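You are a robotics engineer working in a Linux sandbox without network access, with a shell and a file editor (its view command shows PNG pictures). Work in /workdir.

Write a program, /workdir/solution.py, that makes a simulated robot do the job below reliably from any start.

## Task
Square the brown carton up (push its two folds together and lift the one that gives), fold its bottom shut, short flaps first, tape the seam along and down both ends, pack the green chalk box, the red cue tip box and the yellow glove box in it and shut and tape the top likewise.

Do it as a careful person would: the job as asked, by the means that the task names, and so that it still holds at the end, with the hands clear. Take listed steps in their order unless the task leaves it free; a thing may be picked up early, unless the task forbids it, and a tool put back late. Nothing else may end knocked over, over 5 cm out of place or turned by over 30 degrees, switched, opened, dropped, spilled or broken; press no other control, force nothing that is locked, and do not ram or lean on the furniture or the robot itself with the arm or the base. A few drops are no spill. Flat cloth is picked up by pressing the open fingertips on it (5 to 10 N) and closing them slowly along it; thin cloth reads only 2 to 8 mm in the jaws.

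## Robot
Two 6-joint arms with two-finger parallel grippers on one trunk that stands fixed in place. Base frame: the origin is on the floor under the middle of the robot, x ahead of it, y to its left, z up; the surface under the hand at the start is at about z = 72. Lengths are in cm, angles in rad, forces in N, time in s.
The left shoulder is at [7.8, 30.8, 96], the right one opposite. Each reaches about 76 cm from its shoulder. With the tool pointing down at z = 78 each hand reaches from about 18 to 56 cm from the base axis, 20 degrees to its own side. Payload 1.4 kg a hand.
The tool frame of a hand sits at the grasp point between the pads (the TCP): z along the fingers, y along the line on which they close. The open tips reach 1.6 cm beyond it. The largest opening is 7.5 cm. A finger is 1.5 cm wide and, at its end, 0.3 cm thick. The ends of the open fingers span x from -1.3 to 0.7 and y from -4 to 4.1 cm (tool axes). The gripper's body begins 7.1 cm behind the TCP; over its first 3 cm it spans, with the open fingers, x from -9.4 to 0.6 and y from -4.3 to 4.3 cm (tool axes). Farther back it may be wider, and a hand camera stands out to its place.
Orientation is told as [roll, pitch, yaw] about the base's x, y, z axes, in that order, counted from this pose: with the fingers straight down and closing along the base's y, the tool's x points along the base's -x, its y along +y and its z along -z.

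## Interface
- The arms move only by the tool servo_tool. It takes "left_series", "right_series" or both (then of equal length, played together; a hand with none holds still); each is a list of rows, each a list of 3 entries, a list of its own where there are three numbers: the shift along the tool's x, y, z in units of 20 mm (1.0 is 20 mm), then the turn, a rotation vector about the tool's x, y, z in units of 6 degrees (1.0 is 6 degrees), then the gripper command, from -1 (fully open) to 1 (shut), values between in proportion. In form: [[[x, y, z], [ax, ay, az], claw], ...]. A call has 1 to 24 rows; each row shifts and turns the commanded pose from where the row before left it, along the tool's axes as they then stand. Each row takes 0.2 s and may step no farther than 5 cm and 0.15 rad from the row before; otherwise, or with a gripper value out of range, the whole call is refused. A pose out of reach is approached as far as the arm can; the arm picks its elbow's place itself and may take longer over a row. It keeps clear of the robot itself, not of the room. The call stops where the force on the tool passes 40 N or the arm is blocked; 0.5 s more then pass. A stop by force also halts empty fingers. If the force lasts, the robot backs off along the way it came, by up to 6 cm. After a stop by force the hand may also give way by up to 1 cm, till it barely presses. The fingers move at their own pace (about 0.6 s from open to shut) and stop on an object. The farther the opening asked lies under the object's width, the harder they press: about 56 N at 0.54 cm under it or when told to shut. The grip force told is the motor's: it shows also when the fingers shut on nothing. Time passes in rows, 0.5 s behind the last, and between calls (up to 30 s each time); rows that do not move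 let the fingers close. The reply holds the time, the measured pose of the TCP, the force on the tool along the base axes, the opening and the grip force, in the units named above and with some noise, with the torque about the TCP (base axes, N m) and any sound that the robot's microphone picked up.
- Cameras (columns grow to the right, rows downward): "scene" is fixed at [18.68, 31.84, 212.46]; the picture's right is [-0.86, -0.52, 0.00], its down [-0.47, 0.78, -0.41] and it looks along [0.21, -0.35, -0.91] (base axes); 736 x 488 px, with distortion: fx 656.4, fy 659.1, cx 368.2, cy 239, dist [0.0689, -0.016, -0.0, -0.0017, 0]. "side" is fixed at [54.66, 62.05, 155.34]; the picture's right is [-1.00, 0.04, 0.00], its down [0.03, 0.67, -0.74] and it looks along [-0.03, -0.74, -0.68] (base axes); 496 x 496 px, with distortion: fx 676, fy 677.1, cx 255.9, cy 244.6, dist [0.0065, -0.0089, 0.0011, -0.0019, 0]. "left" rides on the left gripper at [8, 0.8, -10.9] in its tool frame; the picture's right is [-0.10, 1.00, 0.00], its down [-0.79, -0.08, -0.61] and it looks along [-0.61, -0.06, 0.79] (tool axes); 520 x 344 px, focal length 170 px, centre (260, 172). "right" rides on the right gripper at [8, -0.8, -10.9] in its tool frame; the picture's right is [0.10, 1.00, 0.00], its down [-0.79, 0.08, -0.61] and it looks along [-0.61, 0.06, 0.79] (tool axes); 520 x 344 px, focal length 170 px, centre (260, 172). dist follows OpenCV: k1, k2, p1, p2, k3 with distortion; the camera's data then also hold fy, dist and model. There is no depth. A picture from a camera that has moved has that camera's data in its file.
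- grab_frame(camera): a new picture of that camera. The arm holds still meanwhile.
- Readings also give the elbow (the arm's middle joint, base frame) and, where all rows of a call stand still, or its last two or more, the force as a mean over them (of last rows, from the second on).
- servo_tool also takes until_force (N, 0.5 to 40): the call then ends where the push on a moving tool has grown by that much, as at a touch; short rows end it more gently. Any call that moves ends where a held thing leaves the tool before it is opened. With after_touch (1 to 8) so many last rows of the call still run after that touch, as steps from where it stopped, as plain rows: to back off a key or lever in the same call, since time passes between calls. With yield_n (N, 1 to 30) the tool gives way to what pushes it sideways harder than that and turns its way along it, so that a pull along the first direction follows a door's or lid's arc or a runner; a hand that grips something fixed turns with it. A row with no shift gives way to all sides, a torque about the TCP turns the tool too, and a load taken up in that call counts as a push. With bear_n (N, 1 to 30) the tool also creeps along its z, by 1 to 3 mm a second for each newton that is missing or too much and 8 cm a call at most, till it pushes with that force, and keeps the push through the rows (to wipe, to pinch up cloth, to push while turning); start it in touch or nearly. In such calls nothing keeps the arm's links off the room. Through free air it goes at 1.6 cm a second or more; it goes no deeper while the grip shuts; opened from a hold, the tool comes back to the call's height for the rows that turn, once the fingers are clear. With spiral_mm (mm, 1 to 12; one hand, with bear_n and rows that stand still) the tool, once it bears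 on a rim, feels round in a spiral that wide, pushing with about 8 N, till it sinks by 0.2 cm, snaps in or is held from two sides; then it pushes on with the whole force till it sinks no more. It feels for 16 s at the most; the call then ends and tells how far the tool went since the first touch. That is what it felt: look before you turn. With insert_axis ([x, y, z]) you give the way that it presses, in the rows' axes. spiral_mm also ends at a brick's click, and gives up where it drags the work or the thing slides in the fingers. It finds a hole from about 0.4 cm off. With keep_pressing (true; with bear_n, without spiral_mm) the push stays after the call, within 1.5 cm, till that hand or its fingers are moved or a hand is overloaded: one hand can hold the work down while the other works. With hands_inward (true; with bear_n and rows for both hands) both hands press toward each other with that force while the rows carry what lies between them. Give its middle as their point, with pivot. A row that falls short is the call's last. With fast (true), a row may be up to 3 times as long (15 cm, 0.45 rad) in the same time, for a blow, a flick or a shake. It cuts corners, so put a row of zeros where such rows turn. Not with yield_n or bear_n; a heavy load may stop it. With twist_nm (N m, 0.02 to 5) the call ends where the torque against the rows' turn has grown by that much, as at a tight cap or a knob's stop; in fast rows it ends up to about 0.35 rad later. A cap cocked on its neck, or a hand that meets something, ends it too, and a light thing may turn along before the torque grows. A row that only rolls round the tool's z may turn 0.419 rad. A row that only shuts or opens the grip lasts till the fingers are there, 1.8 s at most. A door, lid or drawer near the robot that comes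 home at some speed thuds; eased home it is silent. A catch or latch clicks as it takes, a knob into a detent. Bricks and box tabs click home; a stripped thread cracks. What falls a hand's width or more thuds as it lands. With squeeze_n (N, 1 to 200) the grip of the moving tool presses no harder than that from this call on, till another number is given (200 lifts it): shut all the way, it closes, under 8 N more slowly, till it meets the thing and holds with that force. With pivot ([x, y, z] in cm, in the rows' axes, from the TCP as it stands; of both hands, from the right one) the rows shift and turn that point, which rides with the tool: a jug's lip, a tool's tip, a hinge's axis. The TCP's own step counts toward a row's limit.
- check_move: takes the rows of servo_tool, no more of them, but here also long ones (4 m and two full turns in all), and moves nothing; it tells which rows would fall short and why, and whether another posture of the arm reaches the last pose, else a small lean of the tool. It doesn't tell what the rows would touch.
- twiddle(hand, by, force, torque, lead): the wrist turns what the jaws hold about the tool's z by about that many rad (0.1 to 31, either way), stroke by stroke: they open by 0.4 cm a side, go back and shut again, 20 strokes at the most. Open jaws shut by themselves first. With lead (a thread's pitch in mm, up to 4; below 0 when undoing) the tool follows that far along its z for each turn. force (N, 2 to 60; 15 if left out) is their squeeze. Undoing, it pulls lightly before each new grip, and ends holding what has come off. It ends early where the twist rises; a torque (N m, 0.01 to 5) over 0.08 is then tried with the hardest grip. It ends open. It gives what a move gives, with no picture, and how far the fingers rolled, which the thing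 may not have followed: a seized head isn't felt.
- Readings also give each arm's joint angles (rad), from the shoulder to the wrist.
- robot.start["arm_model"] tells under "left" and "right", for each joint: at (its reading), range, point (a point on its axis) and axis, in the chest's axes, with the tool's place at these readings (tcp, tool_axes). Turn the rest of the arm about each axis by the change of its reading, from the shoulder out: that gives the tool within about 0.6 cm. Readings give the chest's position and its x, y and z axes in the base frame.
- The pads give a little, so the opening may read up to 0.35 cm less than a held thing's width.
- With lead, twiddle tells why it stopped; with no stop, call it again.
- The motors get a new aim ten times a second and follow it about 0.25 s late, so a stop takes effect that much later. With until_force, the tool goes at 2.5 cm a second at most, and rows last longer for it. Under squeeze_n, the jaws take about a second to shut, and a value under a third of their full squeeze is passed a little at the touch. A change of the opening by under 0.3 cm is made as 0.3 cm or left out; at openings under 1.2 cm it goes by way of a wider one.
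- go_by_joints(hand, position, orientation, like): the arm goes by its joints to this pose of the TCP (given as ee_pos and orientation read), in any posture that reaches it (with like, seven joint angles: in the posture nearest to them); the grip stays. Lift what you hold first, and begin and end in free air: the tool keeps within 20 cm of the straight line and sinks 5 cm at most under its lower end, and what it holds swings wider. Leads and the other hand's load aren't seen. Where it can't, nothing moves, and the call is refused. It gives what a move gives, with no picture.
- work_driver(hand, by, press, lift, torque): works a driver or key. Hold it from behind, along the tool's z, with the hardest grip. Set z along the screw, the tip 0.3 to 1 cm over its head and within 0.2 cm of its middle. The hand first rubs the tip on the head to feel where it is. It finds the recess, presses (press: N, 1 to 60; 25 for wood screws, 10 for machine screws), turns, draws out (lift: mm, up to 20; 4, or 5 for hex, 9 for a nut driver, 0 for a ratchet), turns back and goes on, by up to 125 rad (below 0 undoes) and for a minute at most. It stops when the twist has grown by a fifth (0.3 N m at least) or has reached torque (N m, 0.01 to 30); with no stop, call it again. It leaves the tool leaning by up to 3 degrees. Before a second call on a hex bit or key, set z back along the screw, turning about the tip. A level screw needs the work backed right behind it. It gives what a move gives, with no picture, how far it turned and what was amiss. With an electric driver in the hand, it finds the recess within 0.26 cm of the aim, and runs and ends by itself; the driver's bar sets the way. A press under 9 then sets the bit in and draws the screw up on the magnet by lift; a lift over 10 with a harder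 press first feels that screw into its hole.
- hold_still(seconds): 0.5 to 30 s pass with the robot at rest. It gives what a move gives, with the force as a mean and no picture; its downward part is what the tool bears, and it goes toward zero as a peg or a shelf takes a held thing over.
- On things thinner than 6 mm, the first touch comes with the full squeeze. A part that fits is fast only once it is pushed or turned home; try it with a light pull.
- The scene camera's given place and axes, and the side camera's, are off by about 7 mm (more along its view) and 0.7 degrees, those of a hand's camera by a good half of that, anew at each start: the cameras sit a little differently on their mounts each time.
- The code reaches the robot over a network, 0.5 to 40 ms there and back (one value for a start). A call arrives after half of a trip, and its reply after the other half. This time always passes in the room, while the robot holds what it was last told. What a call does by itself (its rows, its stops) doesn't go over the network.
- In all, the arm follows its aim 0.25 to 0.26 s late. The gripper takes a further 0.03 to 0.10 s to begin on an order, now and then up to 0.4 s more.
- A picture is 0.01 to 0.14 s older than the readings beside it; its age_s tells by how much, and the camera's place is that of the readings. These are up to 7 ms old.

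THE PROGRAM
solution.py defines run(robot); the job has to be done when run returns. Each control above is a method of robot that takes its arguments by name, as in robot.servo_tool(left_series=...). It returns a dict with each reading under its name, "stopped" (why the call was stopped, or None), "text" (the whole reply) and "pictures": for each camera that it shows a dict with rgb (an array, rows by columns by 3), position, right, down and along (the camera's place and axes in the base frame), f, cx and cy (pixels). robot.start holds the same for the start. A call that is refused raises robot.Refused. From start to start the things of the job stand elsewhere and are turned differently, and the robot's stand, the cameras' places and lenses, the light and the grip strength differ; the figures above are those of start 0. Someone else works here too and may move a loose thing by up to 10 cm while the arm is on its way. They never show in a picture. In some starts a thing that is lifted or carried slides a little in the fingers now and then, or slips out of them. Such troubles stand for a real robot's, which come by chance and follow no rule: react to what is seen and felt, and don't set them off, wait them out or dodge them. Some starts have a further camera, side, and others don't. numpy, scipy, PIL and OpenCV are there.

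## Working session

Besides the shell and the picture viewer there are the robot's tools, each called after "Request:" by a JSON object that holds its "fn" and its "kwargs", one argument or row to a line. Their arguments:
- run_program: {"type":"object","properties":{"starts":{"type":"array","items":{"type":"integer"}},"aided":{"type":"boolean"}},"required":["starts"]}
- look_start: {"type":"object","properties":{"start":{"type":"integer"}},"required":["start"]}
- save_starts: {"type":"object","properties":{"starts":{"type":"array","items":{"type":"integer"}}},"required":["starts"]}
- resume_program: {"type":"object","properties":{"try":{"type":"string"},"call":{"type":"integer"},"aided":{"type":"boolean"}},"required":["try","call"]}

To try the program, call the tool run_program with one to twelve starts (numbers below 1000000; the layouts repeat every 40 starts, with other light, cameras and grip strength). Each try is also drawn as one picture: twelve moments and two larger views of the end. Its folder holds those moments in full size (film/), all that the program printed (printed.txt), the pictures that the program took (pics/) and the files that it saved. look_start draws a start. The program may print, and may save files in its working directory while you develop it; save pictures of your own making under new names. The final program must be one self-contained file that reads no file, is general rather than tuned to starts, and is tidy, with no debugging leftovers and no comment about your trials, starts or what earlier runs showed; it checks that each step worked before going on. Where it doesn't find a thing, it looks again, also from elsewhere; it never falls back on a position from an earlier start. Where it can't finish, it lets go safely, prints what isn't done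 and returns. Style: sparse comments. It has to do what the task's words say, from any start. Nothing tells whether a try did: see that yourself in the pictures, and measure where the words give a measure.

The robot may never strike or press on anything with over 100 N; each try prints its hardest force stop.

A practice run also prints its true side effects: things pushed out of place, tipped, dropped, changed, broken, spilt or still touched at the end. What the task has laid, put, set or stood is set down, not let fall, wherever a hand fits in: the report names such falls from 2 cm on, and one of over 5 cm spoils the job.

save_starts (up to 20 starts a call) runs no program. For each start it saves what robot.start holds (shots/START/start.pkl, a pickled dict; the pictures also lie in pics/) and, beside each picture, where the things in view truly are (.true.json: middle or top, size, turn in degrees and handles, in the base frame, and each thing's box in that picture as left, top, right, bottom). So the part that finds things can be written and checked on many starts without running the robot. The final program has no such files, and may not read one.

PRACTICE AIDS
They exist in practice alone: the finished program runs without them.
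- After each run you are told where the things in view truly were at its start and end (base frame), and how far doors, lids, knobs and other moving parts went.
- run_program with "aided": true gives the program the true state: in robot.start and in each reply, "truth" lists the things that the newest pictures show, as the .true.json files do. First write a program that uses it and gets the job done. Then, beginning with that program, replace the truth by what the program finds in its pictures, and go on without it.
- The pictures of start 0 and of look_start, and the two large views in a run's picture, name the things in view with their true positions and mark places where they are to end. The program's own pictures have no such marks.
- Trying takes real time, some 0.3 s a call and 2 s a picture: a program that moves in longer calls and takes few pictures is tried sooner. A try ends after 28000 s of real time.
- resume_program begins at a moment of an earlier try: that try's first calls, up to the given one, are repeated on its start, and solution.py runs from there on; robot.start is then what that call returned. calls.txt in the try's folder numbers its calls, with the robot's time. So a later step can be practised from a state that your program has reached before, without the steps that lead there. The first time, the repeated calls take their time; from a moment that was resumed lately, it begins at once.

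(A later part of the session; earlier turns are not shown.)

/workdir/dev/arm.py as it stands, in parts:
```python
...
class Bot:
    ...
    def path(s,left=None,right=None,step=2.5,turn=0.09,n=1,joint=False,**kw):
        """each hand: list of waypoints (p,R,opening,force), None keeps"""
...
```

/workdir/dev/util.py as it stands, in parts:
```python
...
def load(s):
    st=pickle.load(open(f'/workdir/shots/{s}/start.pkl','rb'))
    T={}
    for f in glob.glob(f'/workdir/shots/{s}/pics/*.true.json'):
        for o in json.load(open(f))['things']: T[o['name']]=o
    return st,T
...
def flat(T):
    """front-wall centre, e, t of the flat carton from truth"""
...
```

View /workdir/v/a.jpg

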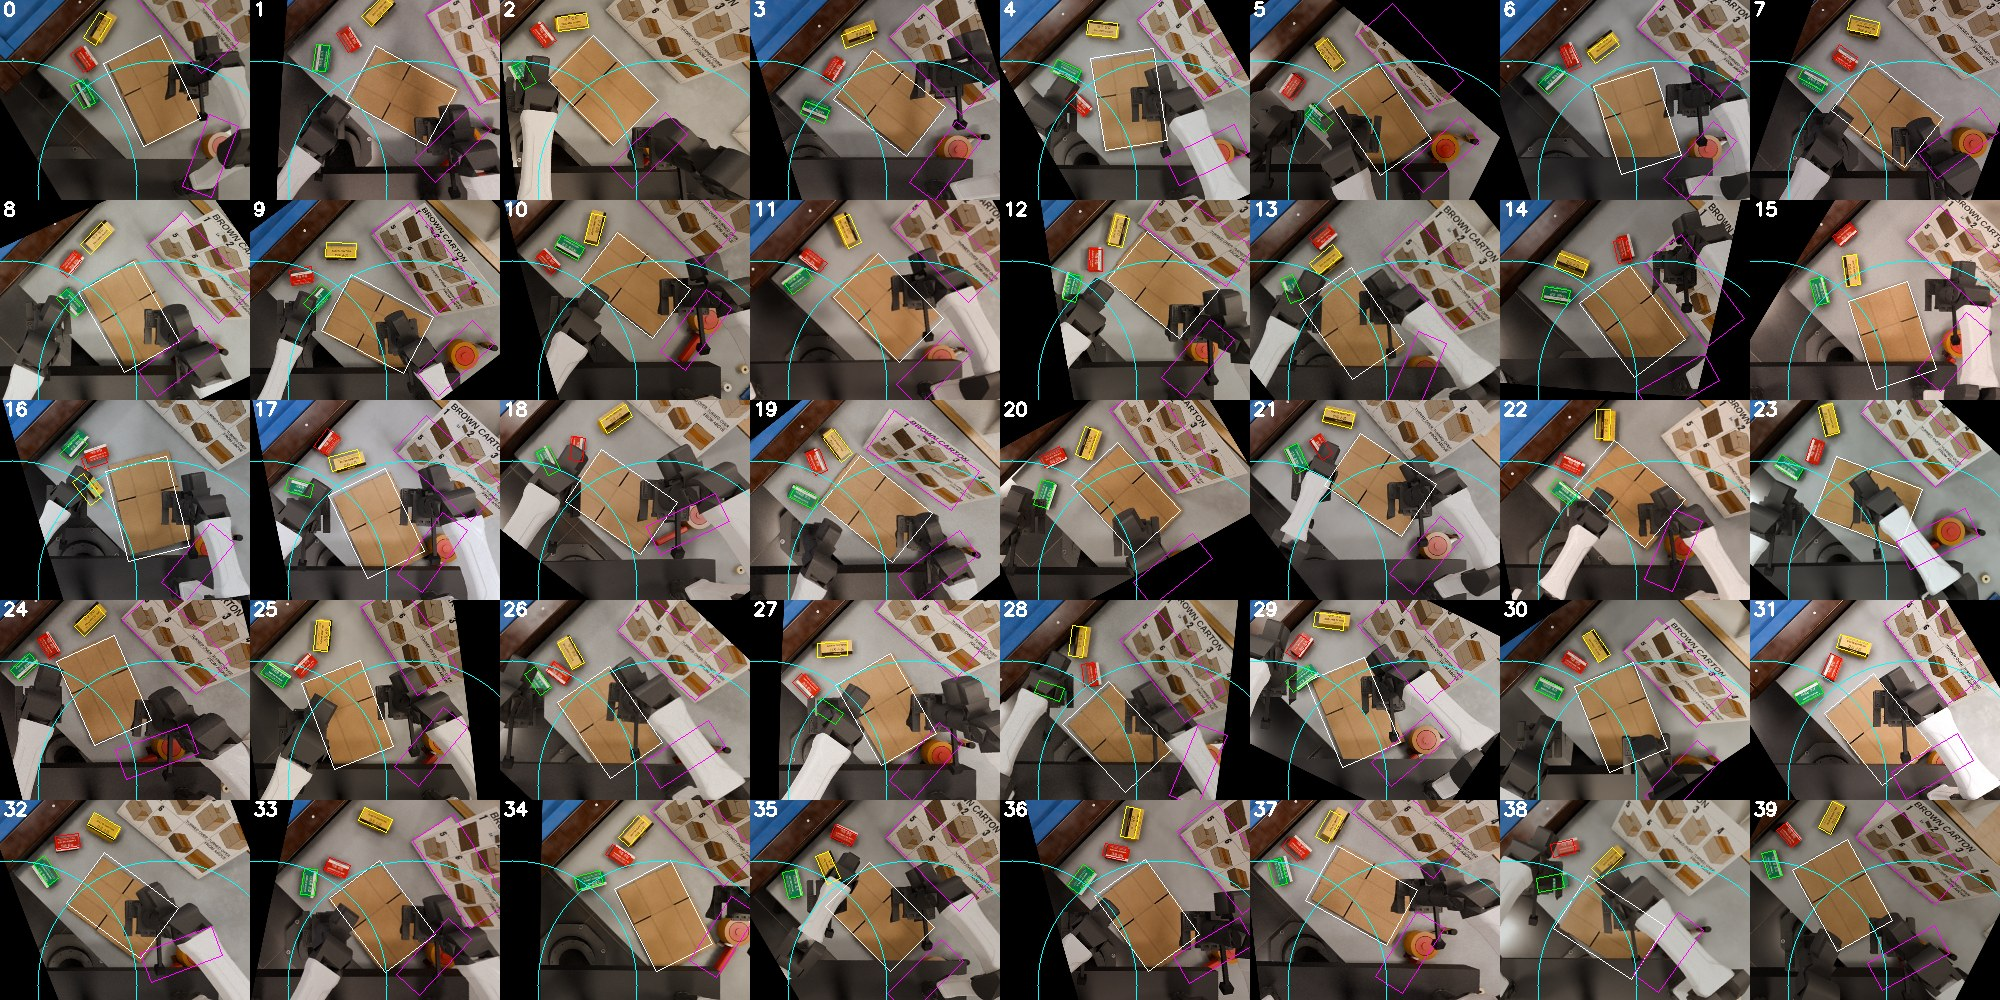

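```bash
cd /workdir; for r in 061 069; do echo "== $r"; awk '/^def run/,0' runs/${r}_start2/solution.py | cut -c1-300; done; grep -n "def gunframe" -A14 runs/069_start2/solution.py | cut -c1-220; echo == 065; awk '/^def run/,0' runs/065_start2/solution.py | cut -c1-300; echo == 058;  awk '/^def run/,0' runs/058_start2/solution.py | cut -c1-300; python3 - <<E
import sys; sys.path.insert(0,'dev')
from util import *
for n,o in load(2)[1].items(): print({k:v for k,v in o.items() if k not in('box',)})
E
```

```text
== 061
def run(robot):
    b=Bot(robot); u=rz(154*D)@[1,0,0]; v=np.cross(u,Z); G={h:b.goal(h) for h in S}
    def go(s,z,F=6,**k):
        b.go(**{h:[G[h][0]+s*u+(z-17.7)*Z,None,0,-S[h]*v*F] for h in S},**k); b.snap(f'{s},{z}')
        T=b.truth; print('    ',[T['brown carton '+k]['centre'] for k in ('left wall','left top flap','right wall','right top flap') if T['brown carton '+k]['t']==b.last['t']],b.pose('left')[0][2],b.pose('right')[0][2])
    go(-2,21.5,step=1); go(-2,21.5,n=8); go(0,17,step=.6); go(4,13,step=.6); go(4,9.2,step=.5); go(2,9,step=.5); b.show()
    b.go(**{h:[b.goal(h)[0]+S[h]*v*3,None,0,0*Z] for h in S},step=.7); b.snap('free',('side','scene')); b.mark()
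== 069
def run(robot):
    b=Bot(robot); b.snap(); m,u,v=rect(b); top=10.3; L=tent(b)
    T=m+10.7*Z; cl=np.vstack([closed(m,u,v,top),L])
    def at(): r,G=rollerat(b); return A([(r-T)@k for k in (u,v,Z)])
    def gun(s,z,al,F=(0,0),step=.6,**kw):
        p=T+s*u+z*Z; b.go(right=gunforce(gunhand(HOLD,p,u,al),p,F[0]*u+F[1]*Z),step=step,**kw)
        r,G=rollerat(b); print('   ',(s,z,al,F),np.round(at(),1),'p %.0f'%(np.arctan2(-G[2,0],G[2,1])/D),'F',np.round([A(b.last['right_force'])@k for k in (u,v,Z)]))
    b.go(left=[None,None,None,-16*Z]); b.show(hands=['left'])
    gun(-14.5,-3.3,84); gun(-12.6,-3.3,84); gun(-12.6,-3.3,84,(4.5,0)); gun(-12.6,-2,84,(4.5,0)); gun(-12.6,-.8,84,(4.5,0)); sw=at()[0]; b.snap('wall')
    for z in (0,.4,.8,1.2,1.6,2.,2.4,2.8):
        gun(-12.6,z,84,(4.5,0))
        if at()[0]>sw+1.1: break
    s=round(float(at()[0]),1); z=round(float(at()[2]),1)
    gun(s+.5,z,82,(0,-4)); gun(s+.5,1.6,82,(0,-7))
    assert at()[2]>.5
    gun(-5,1.6,78,(1,-7)); b.snap('-5',('side',)); b.mark('-5')
    p=T+2*u+5.5*v
    R=leftspot(b,p,cone(leans=(25,35,45,55)),cl,[(T+k*u+1.2*Z,a) for k,a in ((-4,78),(0,70),(4,65),(8,58),(12,52))]+[(T+12.6*u-7*Z,al) for al in (65,50)],u,0)
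    p0,R0=b.goal('left'); b.go(left=[p0+3*Z+v,None,None,0*Z])
    b.go(left=[tip(p+2.5*Z,R,-Z),R,0]); b.go(left=[tip(p,R,-Z),None,None,-3*Z],step=.6); b.go(left=[None,None,None,-20*Z])
    gun(9,1.6,50,(1,-7))
    gun(11,1.6,46,(1,-5)); gun(12.4,1.6,46,(0,-3));  gun(13.2,1,46,(0,-1)); gun(13,-.4,46,(0,-1)); gun(12.6,-.6,46,(-4.5,0))
    gun(12.6,-3,46,(-4.5,-1)); b.mark('down')
    for al in (52,58,64): gun(12.7,-3,al,(-4.5,-1))
    gun(16,-3,64); gun(16,5,60,step=1.5); gun(8,9,70,step=2); b.snap('off',('side','scene'))
    p,R0=b.goal('left'); b.go(left=[p+3*Z+v,None,None,0*Z]); b.go(left=[p+5*Z+8*v]); b.snap('end',('side','scene','left'))
    m,u,v=rect(b); T=m+10.7*Z
    look(b,'left',T+11.4*u-3*Z,-u-Z,cl,18)
    p=A([28,-42,75.2]); G=rz(-87*D); travel(b,'right',p+G@HOLD[0]+16*Z,G@HOLD[1],cl,extra=GUNT)
    b.go(right=[p+G@HOLD[0]+2*Z],step=2); b.go(right=[p+G@HOLD[0]-.3*Z],step=.5); b.load['right']=(0,0*Z); b.go(right=[]);  b.go(right=[None,None,5],n=4); b.go(right=[p+G@HOLD[0]+20*Z]); b.snap('gun',('right',)); gunsay(b)
    look(b,'right',T-11.4*u-5*Z,u+.6*v-Z,cl,14)
    b.mark()
== 065
def run(robot):
    b=Bot(robot); b.snap(); m,u,v=rect(b); top=10.3; L=tent(b)
    fold(b,'left',m,v,7.4,top,90,lambda a:carton(m,u,v,top,(90,90),(a,0)),False,7); m,u,v=rect(b)
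    fold(b,'right',m,-v,7.4,top,90,lambda a:carton(m,u,v,top,(90,90),(35,a)),False,7); m,u,v=rect(b); b.mark('longs')
    T=m+10.7*Z; cl=np.vstack([closed(m,u,v,top),L]); op=np.vstack([closed(m,u,v,top,50),L])
    g,G=gunpose(b); b.hold=HOLD; p=g+G@HOLD[0]; R=G@HOLD[1]
    travel(b,'right',p+9*Z,R,op,4.5); b.go(right=[p+1.0*Z],step=1.5); b.go(right=[p],step=.5)
    b.go(right=[None,None,0],n=6,squeeze_n=200); b.load['right']=(4.6,A([6.5,-1.4,0]))
    b.go(right=[p+6*Z],step=1); b.go(right=[p+[6,0,20]])
    def gun(s,z,al,F=(0,0),step=.6,**kw):
        at=T+s*u+z*Z; b.go(right=gunforce(gunhand(HOLD,at,u,al),at,F[0]*u+F[1]*Z),step=step,**kw)
    def say(tag,cams=()):
        r,G=rollerat(b); print('   ',tag,np.round([(r-T)@k for k in (u,v,Z)],1),'pitch %.0f'%(np.arctan2(-G[2,0],G[2,1])/D),'F',np.round([A(b.last['right_force'])@k for k in (u,v,Z)]))
        if cams: b.snap(tag,cams)
    R=leftspot(b,T+7*u,straddles(v),cl,[(T-14*u-6*Z,82),(T-12.5*u+1.2*Z,82),(T-4*u+1.2*Z,78)],u,5)
    travel(b,'left',tip(T+7*u+6.5*Z,R,-Z),R,op,5/abs(R[:,1]@v))
    b.go(left=[tip(T+7*u,R,-Z),None,None,-4*Z],step=.6); b.go(left=[None,None,None,-14*Z])
    travel(b,'right',*gunhand(HOLD,T-15*u+1*Z,u,84),cl,extra=GUNT); b.mark('ready')
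    gun(-14.5,-5,84); gun(-12.6,-5,84); gun(-12.6,-5,84,(6,0)); say('6N')
    gun(-12.6,-1,84,(6,0)); say('-1')
    for z in (0,.6,1.2,1.8,2.4):
        gun(-12.6,z,84,(5,0)); say(z)
        if (rollerat(b)[0]-T)@u>-11.7: break
    gun(-11,1.2,82,(1,-4)); say('on'); gun(-11,1.2,82,(1,-7))
    gun(-5,1.2,78,(1,-7)); say('-5',('side',))
    at=T+2*u+5.5*v
    R=leftspot(b,at,cone(leans=(25,35,45,55)),cl,[(T+k*u+1.2*Z,a) for k,a in ((-4,78),(0,70),(4,65),(8,58),(12,52))]+[(T+12.6*u-7*Z,al) for al in (65,50)],u,0)
    p,R0=b.goal('left'); b.go(left=[p+3*Z+v,None,None,0*Z])
    b.go(left=[tip(at+2.5*Z,R,-Z),R,0]); b.go(left=[tip(at,R,-Z),None,None,-3*Z],step=.6); b.go(left=[None,None,None,-14*Z])
    gun(9,1.2,52,(1,-6))
    gun(11.4,1.2,48,(1,-3)); gun(13,.8,48,(0,0)); gun(13,-1,48,(0,-1)); gun(12.6,-1,48,(-5,0)); say('round')
    gun(12.6,-4.5,48,(-5,-2)); say('down'); b.mark('down')
    for al in (56,64): gun(12.8,-4.5,al,(-6,-1)); say(f'cut{al}')
    gun(16,-3,60); gun(16,5,60,step=1.5); gun(8,9,70,step=2); say('off',('side','scene'))
    p,R0=b.goal('left'); b.go(left=[p+3*Z+v,None,None,0*Z]); b.go(left=[p+5*Z+8*v]); b.snap('end',('side','scene','left'))
    look(b,'left',T+11.4*u-3*Z,-u-Z,cl,18); b.mark()
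== 058
def run(robot):
    b=Bot(robot); b.snap()
    m,u,v=rect(b); top=18.1; T=m+top*Z; cl=closed(m,u,v,17.7)
    def gun(s,z,al,F=(0,0),**kw):
        at=T+s*u+z*Z; b.go(right=gunforce(gunhand(HOLD,at,u,al),at,F[0]*u+F[1]*Z),step=.6,**kw)
    def say(tag,cams=()):
        r,G=rollerat(b); print('   ',tag,np.round([(r-T)@k for k in (u,v,Z)],1),'pitch %.0f'%(np.arctan2(-G[2,0],G[2,1])/D),'F',np.round([A(b.last['right_force'])@k for k in (u,v,Z)]))
        if cams: b.snap(tag,cams)
    gun(-14,-5,84); gun(-12.6,-5,84); gun(-12.6,-5,84,(3,0)); say('3N'); gun(-12.6,-5,84,(6,0)); say('6N')
    gun(-12.6,-3,84,(6,0)); say('-3'); gun(-12.6,-1,84,(6,0)); say('-1',('side',))
    for z in (0,.6,1.2,1.8,2.4):
        gun(-12.6,z,84,(5,0)); say(z)
        if (rollerat(b)[0]-T)@u>-11.7: break
    gun(-11,1.2,82,(1,-4)); say('on'); gun(-11,1.2,82,(1,-7)); say('press',('side',))
    gun(-5,1.2,78,(1,-7)); say('-5',('side','scene'))
    at=T+2*u+5.5*v
    R=leftspot(b,at,cone(leans=(25,35,45,55)),cl,[(T+k*u+1.2*Z,a) for k,a in ((-4,78),(0,70),(4,65),(8,55),(12,45))]+[(T+12.6*u-7*Z,al) for al in (70,40)],u,0)
    p,R0=b.goal('left'); b.go(left=[p+3*Z+v,None,None,0*Z])
    b.go(left=[tip(at+2.5*Z,R,-Z),R,0]); b.go(left=[tip(at,R,-Z),None,None,-3*Z],step=.6); b.go(left=[None,None,None,-14*Z])
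    gun(9,1.2,48,(1,-6))
    gun(11.4,1.2,45,(1,-3)); gun(13,.8,45,(0,0)); gun(13,-1,45,(0,-1)); gun(12.6,-1,45,(-5,0)); say('round')
    gun(12.6,-4,45,(-5,-2)); say('down'); b.mark('down')
    for al in (55,65,75,85,95,105):
        f=max(1.2,2.5*np.cos((114-al)*D)); gun(11.4+f,-4,al,(-6,-1)); say(f'cut{al}',('side',) if al in (75,105) else ())
    b.mark()
{'name': 'brown carton', 'centre': [49.1, -1.1, 72.2], 'size': [22.0, 10.1, 0.4], 'yaw': -135.0, 'tilt': 0, 'foot_top_z': [72.0, 72.3]}
{'name': 'green chalk box', 'centre': [50.1, 25.5, 73.4], 'size': [10.5, 5.4, 2.8], 'yaw': 30.0, 'tilt': 0, 'foot_top_z': [72.0, 74.8]}
{'name': 'brown carton inside', 'top': [46.0, 2.1, 79.8], 'size': [20.8, 13.8], 'yaw': -135.0}
{'name': 'red cue tip box', 'centre': [65.9, 17.1, 73.5], 'size': [9.0, 5.0, 3.0], 'yaw': -142.0, 'tilt': 0, 'foot_top_z': [72.0, 75.0]}
{'name': 'yellow glove box', 'centre': [70.9, 5.9, 73.7], 'size': [12.0, 5.6, 3.4], 'yaw': -83.0, 'tilt': 0, 'foot_top_z': [72.0, 75.4]}
{'name': 'brown carton back bottom flap', 'centre': [32.3, -5.4, 73.1], 'handles': [[27.6, -5.8, 73.1]], 'moves': 'turns', 'axis': [-0.71, -0.71, 0.0], 'pivot': [35.0, -8.1, 73.1], 'now': 0.0, 'shut_open': [90.0, 0.0]}
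{'name': 'brown carton left bottom flap', 'centre': [45.6, 7.4, 72.8], 'handles': [[41.8, 7.8, 72.9]], 'moves': 'turns', 'axis': [-0.71, -0.71, 0.03], 'pivot': [48.3, 4.7, 72.8], 'now': 0.0, 'shut_open': [90.0, 0.0]}
{'name': 'brown carton right bottom flap', 'centre': [30.1, -8.1, 72.4], 'handles': [[29.6, -4.3, 72.4]], 'moves': 'turns', 'axis': [0.71, 0.71, -0.03], 'pivot': [32.8, -10.8, 72.4], 'now': -0.0, 'shut_open': [90.0, 0.0]}
{'name': 'brown carton front bottom flap', 'centre': [42.9, 5.2, 72.2], 'handles': [[43.3, 9.8, 72.2]], 'moves': 'turns', 'axis': [0.71, 0.71, 0.0], 'pivot': [45.6, 2.5, 72.2], 'now': 0.0, 'shut_open': [90.0, 0.0]}
{'name': 'brown carton back wall', 'centre': [38.5, -11.7, 73.1], 'moves': 'turns', 'axis': [-0.71, 0.71, 0.0], 'pivot': [30.8, -19.4, 72.9], 'now': 178.0, 'shut_open': [90.0, 0.0]}
{'name': 'red tape gun', 'centre': [19.7, -24.6, 74.9], 'size': [30.7, 12.5, 5.8], 'yaw': -45.0, 'tilt': 0, 'foot_top_z': [72.0, 77.8], 'handles': [[11.9, -19.2, 74.9]]}
{'name': 'brown carton left wall', 'centre': [51.6, 1.4, 72.8], 'moves': 'turns', 'axis': [-0.71, 0.71, 0.0], 'pivot': [46.3, -3.9, 72.9], 'now': 2.0, 'shut_open': [90.0, 0.0]}
{'name': 'brown carton back top flap', 'centre': [44.8, -17.9, 73.1], 'handles': [[46.9, -20.0, 73.1]], 'moves': 'turns', 'axis': [0.71, 0.71, 0.0], 'pivot': [42.1, -15.2, 73.1], 'now': 0.0, 'shut_open': [90.0, 0.0]}
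{'name': 'brown carton front top flap', 'centre': [55.4, -7.3, 72.2], 'handles': [[57.5, -9.4, 72.2]], 'moves': 'turns', 'axis': [-0.71, -0.71, 0.0], 'pivot': [52.7, -4.6, 72.2], 'now': 0.0, 'shut_open': [90.0, 0.0]}
{'name': 'brown carton left top flap', 'centre': [57.6, -4.6, 72.8], 'handles': [[59.7, -6.7, 72.8]], 'moves': 'turns', 'axis': [0.71, 0.71, -0.03], 'pivot': [54.9, -1.9, 72.8], 'now': 0.0, 'shut_open': [90.0, 0.0]}
```

```bash
cd /workdir; grep -n "def gunframe\|def gunhand\|def gunforce\|def gunpose\|^ROLLER\|def standing\|def tip" -A4 dev/arm.py dev/lib.py dev/plan.py | cut -c1-240 | head -60; awk '/^def run/,0' runs/060_start2/solution.py | cut -c1-300; ls runs | tail -30 | tr '\n' ' '; python3 - <<E
import sys; sys.path.insert(0,'dev')
from util import *
import numpy as np
for s in range(40):
    st,T=load(s); c,e,t=flat(T); g=T.get('red tape gun'); L=T.get('carton leaflet')
    d=lambda p:'%4.0f %4.0f'%(p[0],p[1])
    hub=None
    if g: y=np.radians(g['yaw']); hub=np.array(g['centre'][:2])+3*np.array([np.cos(y),np.sin(y)])+.9*np.array([-np.sin(y),np.cos(y)])
    print('%2d'%s,'c',d(c),'%4.0f'%np.degrees(np.arctan2(e[1],e[0])),'| hub',d(hub)+' %4.0f'%g['yaw'] if g else None,'| leaf',d(L['centre'])+' %4.0f'%L['yaw'] if L else None)
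E
```

```text
dev/arm.py:106:def tip(p,R,n=None):
dev/arm.py-107-    if n is None: return p-R@[-0.1,0,1.6]
dev/arm.py-108-    k=np.clip(4*(unit(n)@R),-1,1); return p-R@[-.15+.75*k[0],.3*k[1],1.6]
dev/arm.py:109:def gunpose(b):
dev/arm.py-110-    g=b.truth['red tape gun']; return A(g['centre']),rz(g['yaw']*D)
dev/arm.py-111-def gunsay(b,tag=''):
dev/arm.py-112-    g=b.truth['red tape gun']; print('   gun',tag,g['t'],g['centre'],g['yaw'],g['tilt'],g.get('handles'))
dev/arm.py:113:ROLLER=A([14.15,-5.05,0.1])
dev/arm.py:114:def gunframe(u,al):
dev/arm.py-115-    f=-unit(u); x=np.cos(al*D)*f-np.sin(al*D)*Z; y=np.sin(al*D)*f+np.cos(al*D)*Z
dev/arm.py-116-    return np.column_stack([x,y,np.cross(x,y)])
dev/arm.py:117:def gunhand(hold,at,u,al):
dev/arm.py-118-    G=gunframe(u,al); return [A(at,float)+G@(hold[0]-ROLLER),G@hold[1]]
dev/arm.py-119-def guninhand(b,h='right'):
dev/arm.py-120-    g=b.truth['red tape gun']; p,R=b.pose(h)
dev/arm.py-121-    print('   gun t',g['t'],'centre in tool',R.T@(A(g['centre'])-p),'handle',R.T@(A(g['handles'][0])-p),'tilt',g['tilt'],'yaw',g['yaw'],'grip',b.last[h+'_grip_force'],'open',b.last[h+'_opening'],'M',b.last[h+'_moment'])
--
dev/arm.py:127:def gunforce(w,at,F):
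dev/arm.py-128-    F=A(F,float); return w+[None,np.r_[F,np.cross((A(at,float)-w[0])/100,F)]]
dev/arm.py:129:def standing(b):
dev/arm.py-130-    """centre on table, u (to near end), v (to front wall), shear, from truth"""
dev/arm.py-131-    c=b.truth['brown carton']; u=rz(c['yaw']*D)@[1,0,0]
dev/arm.py-132-    f=A(c['centre']); k=A(b.truth['brown carton back wall']['centre']); m=(f+k)/2; m[2]=72
dev/arm.py-133-    return m,u,unit((f-k)*[1,1,0])
def run(robot):
    b=Bot(robot); b.snap(); cl0=tent(b)
    m,u,v=rect(b); top=18.1; cl=np.vstack([closed(m,u,v,17.7),cl0]); tree=cKDTree(cl0)
    P=m+8.7*Z-2*u; best={}; u,v=v,u
    wall=np.vstack([sheet(P+g*7.8*u+k*Z,16*v,16*Z,1.5) for g in(1,-1) for k in (3,)])
    for h,g in S.items():
        C=cone(-g*u,leans=(30,40,50,60),rolls=16); Pp=P+g*u*10.4-C@[-.1,0,1.6]; B=body(h,Pp,C)[2]; C=C[(tree.query(B)[0]-RAD).min(1)>2.5]
        best[h]=rate(h,[P+g*u*k+z*Z for k,z in ((10.4,0),(8.8,0),(8.8,9))],C,[wall]*3)
    RL,RR,sc,info=pair(best['left'],best['right']); R=dict(left=RL,right=RR); print(sc,info,RL[:,2],RR[:,2])
    def at(h,out,up=0,F=0): g=S[h]; return [tip(P+g*u*(7.8+out)+up*Z,R[h],-g*u),R[h],0,-g*u*F]
    for h in S: assert not travel(b,h,*at(h,2.5)[:2],cl,0)['stopped']
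    b.go(**{h:at(h,.5) for h in S},step=1); b.go(**{h:at(h,0,0,7) for h in S},step=.5); b.snap('sq'); b.show()
    b.mark('squeezed')
    for up in (2,4,6,9): b.go(**{h:at(h,0,up,7) for h in S},step=.5); b.snap(str(up))
    b.show(); b.go(**{h:at(h,0,9,4) for h in S},n=6); b.snap('4N'); b.mark()
047_start2 048_start2 049_start2 050_start2 051_start2 052_start2 053_start2 054_start2 055_start2 056_start2 057_start2 058_start2 059_start2 060_start2 061_start2 062_start2 063_start2 064_start2 065_start2 066_start2 067_start2 068_start2 069_start2 070_start0 070_start13 070_start14 070_start22 070_start3 070_start31 071_start14  0 c   50  -22 -154 | hub   21  -49  -21 | leaf   73  -39 -140
 1 c   45  -19 -119 | hub   25  -48  -46 | leaf   61  -54 -150
 2 c   49   -1 -135 | hub   22  -26  -45 | leaf None
 3 c   43  -15 -128 | hub   18  -44  -37 | leaf   56  -42 -136
 4 c   48  -16 -171 | hub   20  -50  -64 | leaf   62  -41 -140
 5 c   38  -12 -145 | hub   21  -43  -48 | leaf   57  -29 -137
 6 c   39  -18 -162 | hub   19  -46  -41 | leaf   62  -43 -130
 7 c   39  -14 -128 | hub   25  -50  -53 | leaf None
 8 c   40  -13 -150 | hub   18  -38  -53 | leaf   52  -45 -137
 9 c   34   -9 -118 | hub   19  -49  -46 | leaf   57  -34 -142
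10 c   50  -13 -128 | hub   31  -45  -37 | leaf   76  -38 -136
11 c   42  -15 -135 | hub   15  -40  -45 | leaf   61  -44 -135
12 c   51  -24 -129 | hub   19  -45  -40 | leaf   66  -44 -126
13 c   37   -2 -145 | hub   14  -32  -23 | leaf   50  -39 -136
14 c   38  -13 -143 | hub    8  -39  -60 | leaf   44  -43 -143
15 c   33  -20 -162 | hub   22  -48  -40 | leaf   56  -50 -133
16 c   44  -22 -166 | hub   18  -45  -40 | leaf None
17 c   37  -12 -155 | hub   22  -39  -36 | leaf   53  -44 -133
18 c   44   -7 -125 | hub   33  -43  -64 | leaf None
19 c   41  -10 -129 | hub   16  -42  -53 | leaf   56  -34 -126
20 c   46  -10 -137 | hub   14  -36  -51 | leaf   65  -30 -142
21 c   50  -11 -124 | hub   21  -37  -41 | leaf None
22 c   47  -11 -130 | hub   23  -35  -23 | leaf None
23 c   42   -5 -111 | hub   27  -42  -64 | leaf   67  -31 -135
24 c   50   -4 -156 | hub   21  -30  -70 | leaf   64  -36 -135
25 c   41   -1 -159 | hub   24  -39  -40 | leaf   65  -29 -147
26 c   37   -5 -145 | hub   20  -41  -57 | leaf   61  -34 -132
27 c   43  -16 -150 | hub   18  -37  -41 | leaf   69  -37 -130
28 c   31   -7 -137 | hub   17  -45  -22 | leaf   54  -34 -141
29 c   42   -3 -157 | hub   23  -31  -50 | leaf   61  -29 -138
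30 c   40  -11 -158 | hub   11  -39  -43 | leaf   51  -36 -136
31 c   34  -11 -141 | hub   16  -40  -60 | leaf   61  -39 -143
32 c   42   -8 -127 | hub   20  -40  -69 | leaf None
33 c   39  -14 -143 | hub   20  -40  -43 | leaf   51  -50 -147
34 c   40  -27 -153 | hub   28  -55  -33 | leaf   67  -47 -136
35 c   38  -12 -135 | hub   12  -37  -45 | leaf   57  -41 -135
36 c   40  -19 -144 | hub   22  -53  -60 | leaf   57  -57 -142
37 c   45   -3 -119 | hub   22  -30  -33 | leaf   69  -28 -129
38 c   33   -3 -123 | hub   22  -34  -36 | leaf None
39 c   48    2 -151 | hub   19  -31  -61 | leaf   59  -30 -130
```

```bash
cd /workdir; cat runs/07[01]_start*/printed.txt | cut -c1-200; ls runs/069_start2 runs/069_start2/pics | head -50 | tr '\n' ' '
```

```text
drag lean 45 x.z -0.34 y.z -0.62 hand [-3.19 -1.3   0.01] carton [-3.3 -1.5  0. ]
34 [array([-7.,  2., 13.]), array([-15.,   1.,  23.])]
drag lean 30 x.z 0.43 y.z 0.25 hand [3.38 2.43 0.07] carton [3.5 1.7 0. ]
37 [array([-1.,  1.,  6.]), array([-2.,  0.,  8.]), array([-2., -0.,  9.]), array([-5., -1., 10.])]
Traceback (most recent call last):
  File "solution.py", line 510, in run
    a.travel(h,vec(*TOUR[h][-1]),B,7.5)
    ~~~~~~~~^^^^^^^^^^^^^^^^^^^^^^^^^^^
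  File "solution.py", line 467, in travel
    self.glide(**{h: route})
    ~~~~~~~~~~^^^^^^^^^^^^^^
  File "solution.py", line 410, in glide
    self.play({h: [(self.aim[h], self.opening[h], np.zeros(6))]})
    ~~~~~~~~~^^^^^^^^^^^^^^^^^^^^^^^^^^^^^^^^^^^^^^^^^^^^^^^^^^^^
  File "solution.py", line 351, in play
    reply = self.robot.servo_tool(**rows, **options)
Refused: row 1 steps farther than a row can; nothing moved
drag lean 0 x.z 0.00 y.z 0.00 hand [-2.34 -3.47  0.16] carton [-2.  -1.7  0. ]
37 [array([-0., -1.,  7.]), array([-6.,  6.,  6.]), array([-9., -5.,  8.]), array([-14.,  -3.,  23.])]
drag lean 0 x.z 0.00 y.z 0.00 hand [-1.96 -3.36  0.07] carton [-1.9 -3.   0. ]
37 [array([-3.,  4.,  8.]), array([-7.,  8.,  8.]), array([-4.,  1., 10.]), array([-11.,  -1.,  12.])]
drag lean 15 x.z 0.21 y.z 0.16 hand [ 3.91  3.14 -0.  ] carton [3.8 3.  0. ]
37 [array([-3.,  3.,  6.]), array([-1.,  1.,  5.]), array([-3., -1.,  7.]), array([-4.,  1., 11.])]
   [78] t=133.3 [('right hand out of reach, approached as far as the arm can', "row 1 (row 1: the arm would meet the robot's body; short by 0.0 cm and 0.105 rad)")]
   [79] t=134.0 [('right hand out of reach, approached as far as the arm can', "row 1 (row 1: the arm would meet the robot's body; short by 0.2 cm and 0.122 rad)")]
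   [81] t=134.8 [('right hand out of reach, approached as far as the arm can', "row 1 (row 1: the arm would meet the robot's body; short by 1.6 cm and 0.14 rad)")]
Traceback (most recent call last):
  File "solution.py", line 526, in run
    a.travel(h,vec(*TOUR[h][-1]),B,7.5)
    ~~~~~~~~^^^^^^^^^^^^^^^^^^^^^^^^^^^
  File "solution.py", line 467, in travel
    self.glide(**{h: route})
    ~~~~~~~~~~^^^^^^^^^^^^^^
  File "solution.py", line 410, in glide
    self.play({h: [(self.aim[h], self.opening[h], np.zeros(6))]})
    ~~~~~~~~~^^^^^^^^^^^^^^^^^^^^^^^^^^^^^^^^^^^^^^^^^^^^^^^^^^^^
  File "solution.py", line 351, in play
    reply = self.robot.servo_tool(**rows, **options)
  File "solution.py", line 480, in call
    r=getattr(s.r,name)(**k); s.n+=1; s.see(r)
Refused: row 1 steps farther than a row can; nothing moved
runs/069_start2: 116_side.pkl 117wall_side.pkl 118-5_side.pkl 119off_scene.pkl 119off_side.pkl 120end_left.pkl 120end_scene.pkl 120end_side.pkl 121look_left.pkl 122gun_right.pkl 123look_right.pkl calls.txt film film.png pics printed.txt solution.py  runs/069_start2/pics: 573_side.json 573_side.png 580_side.json 580_side.png 589_side.json 589_side.png 611_side.json 611_side.png 612_scene.json 612_scene.png 615_side.json 615_side.png 616_scene.json 616_scene.png 617_left.json 617_left.png 620_left.json 620_left.png 628_right.json 628_right.png 631_right.json 631_right.png 
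```

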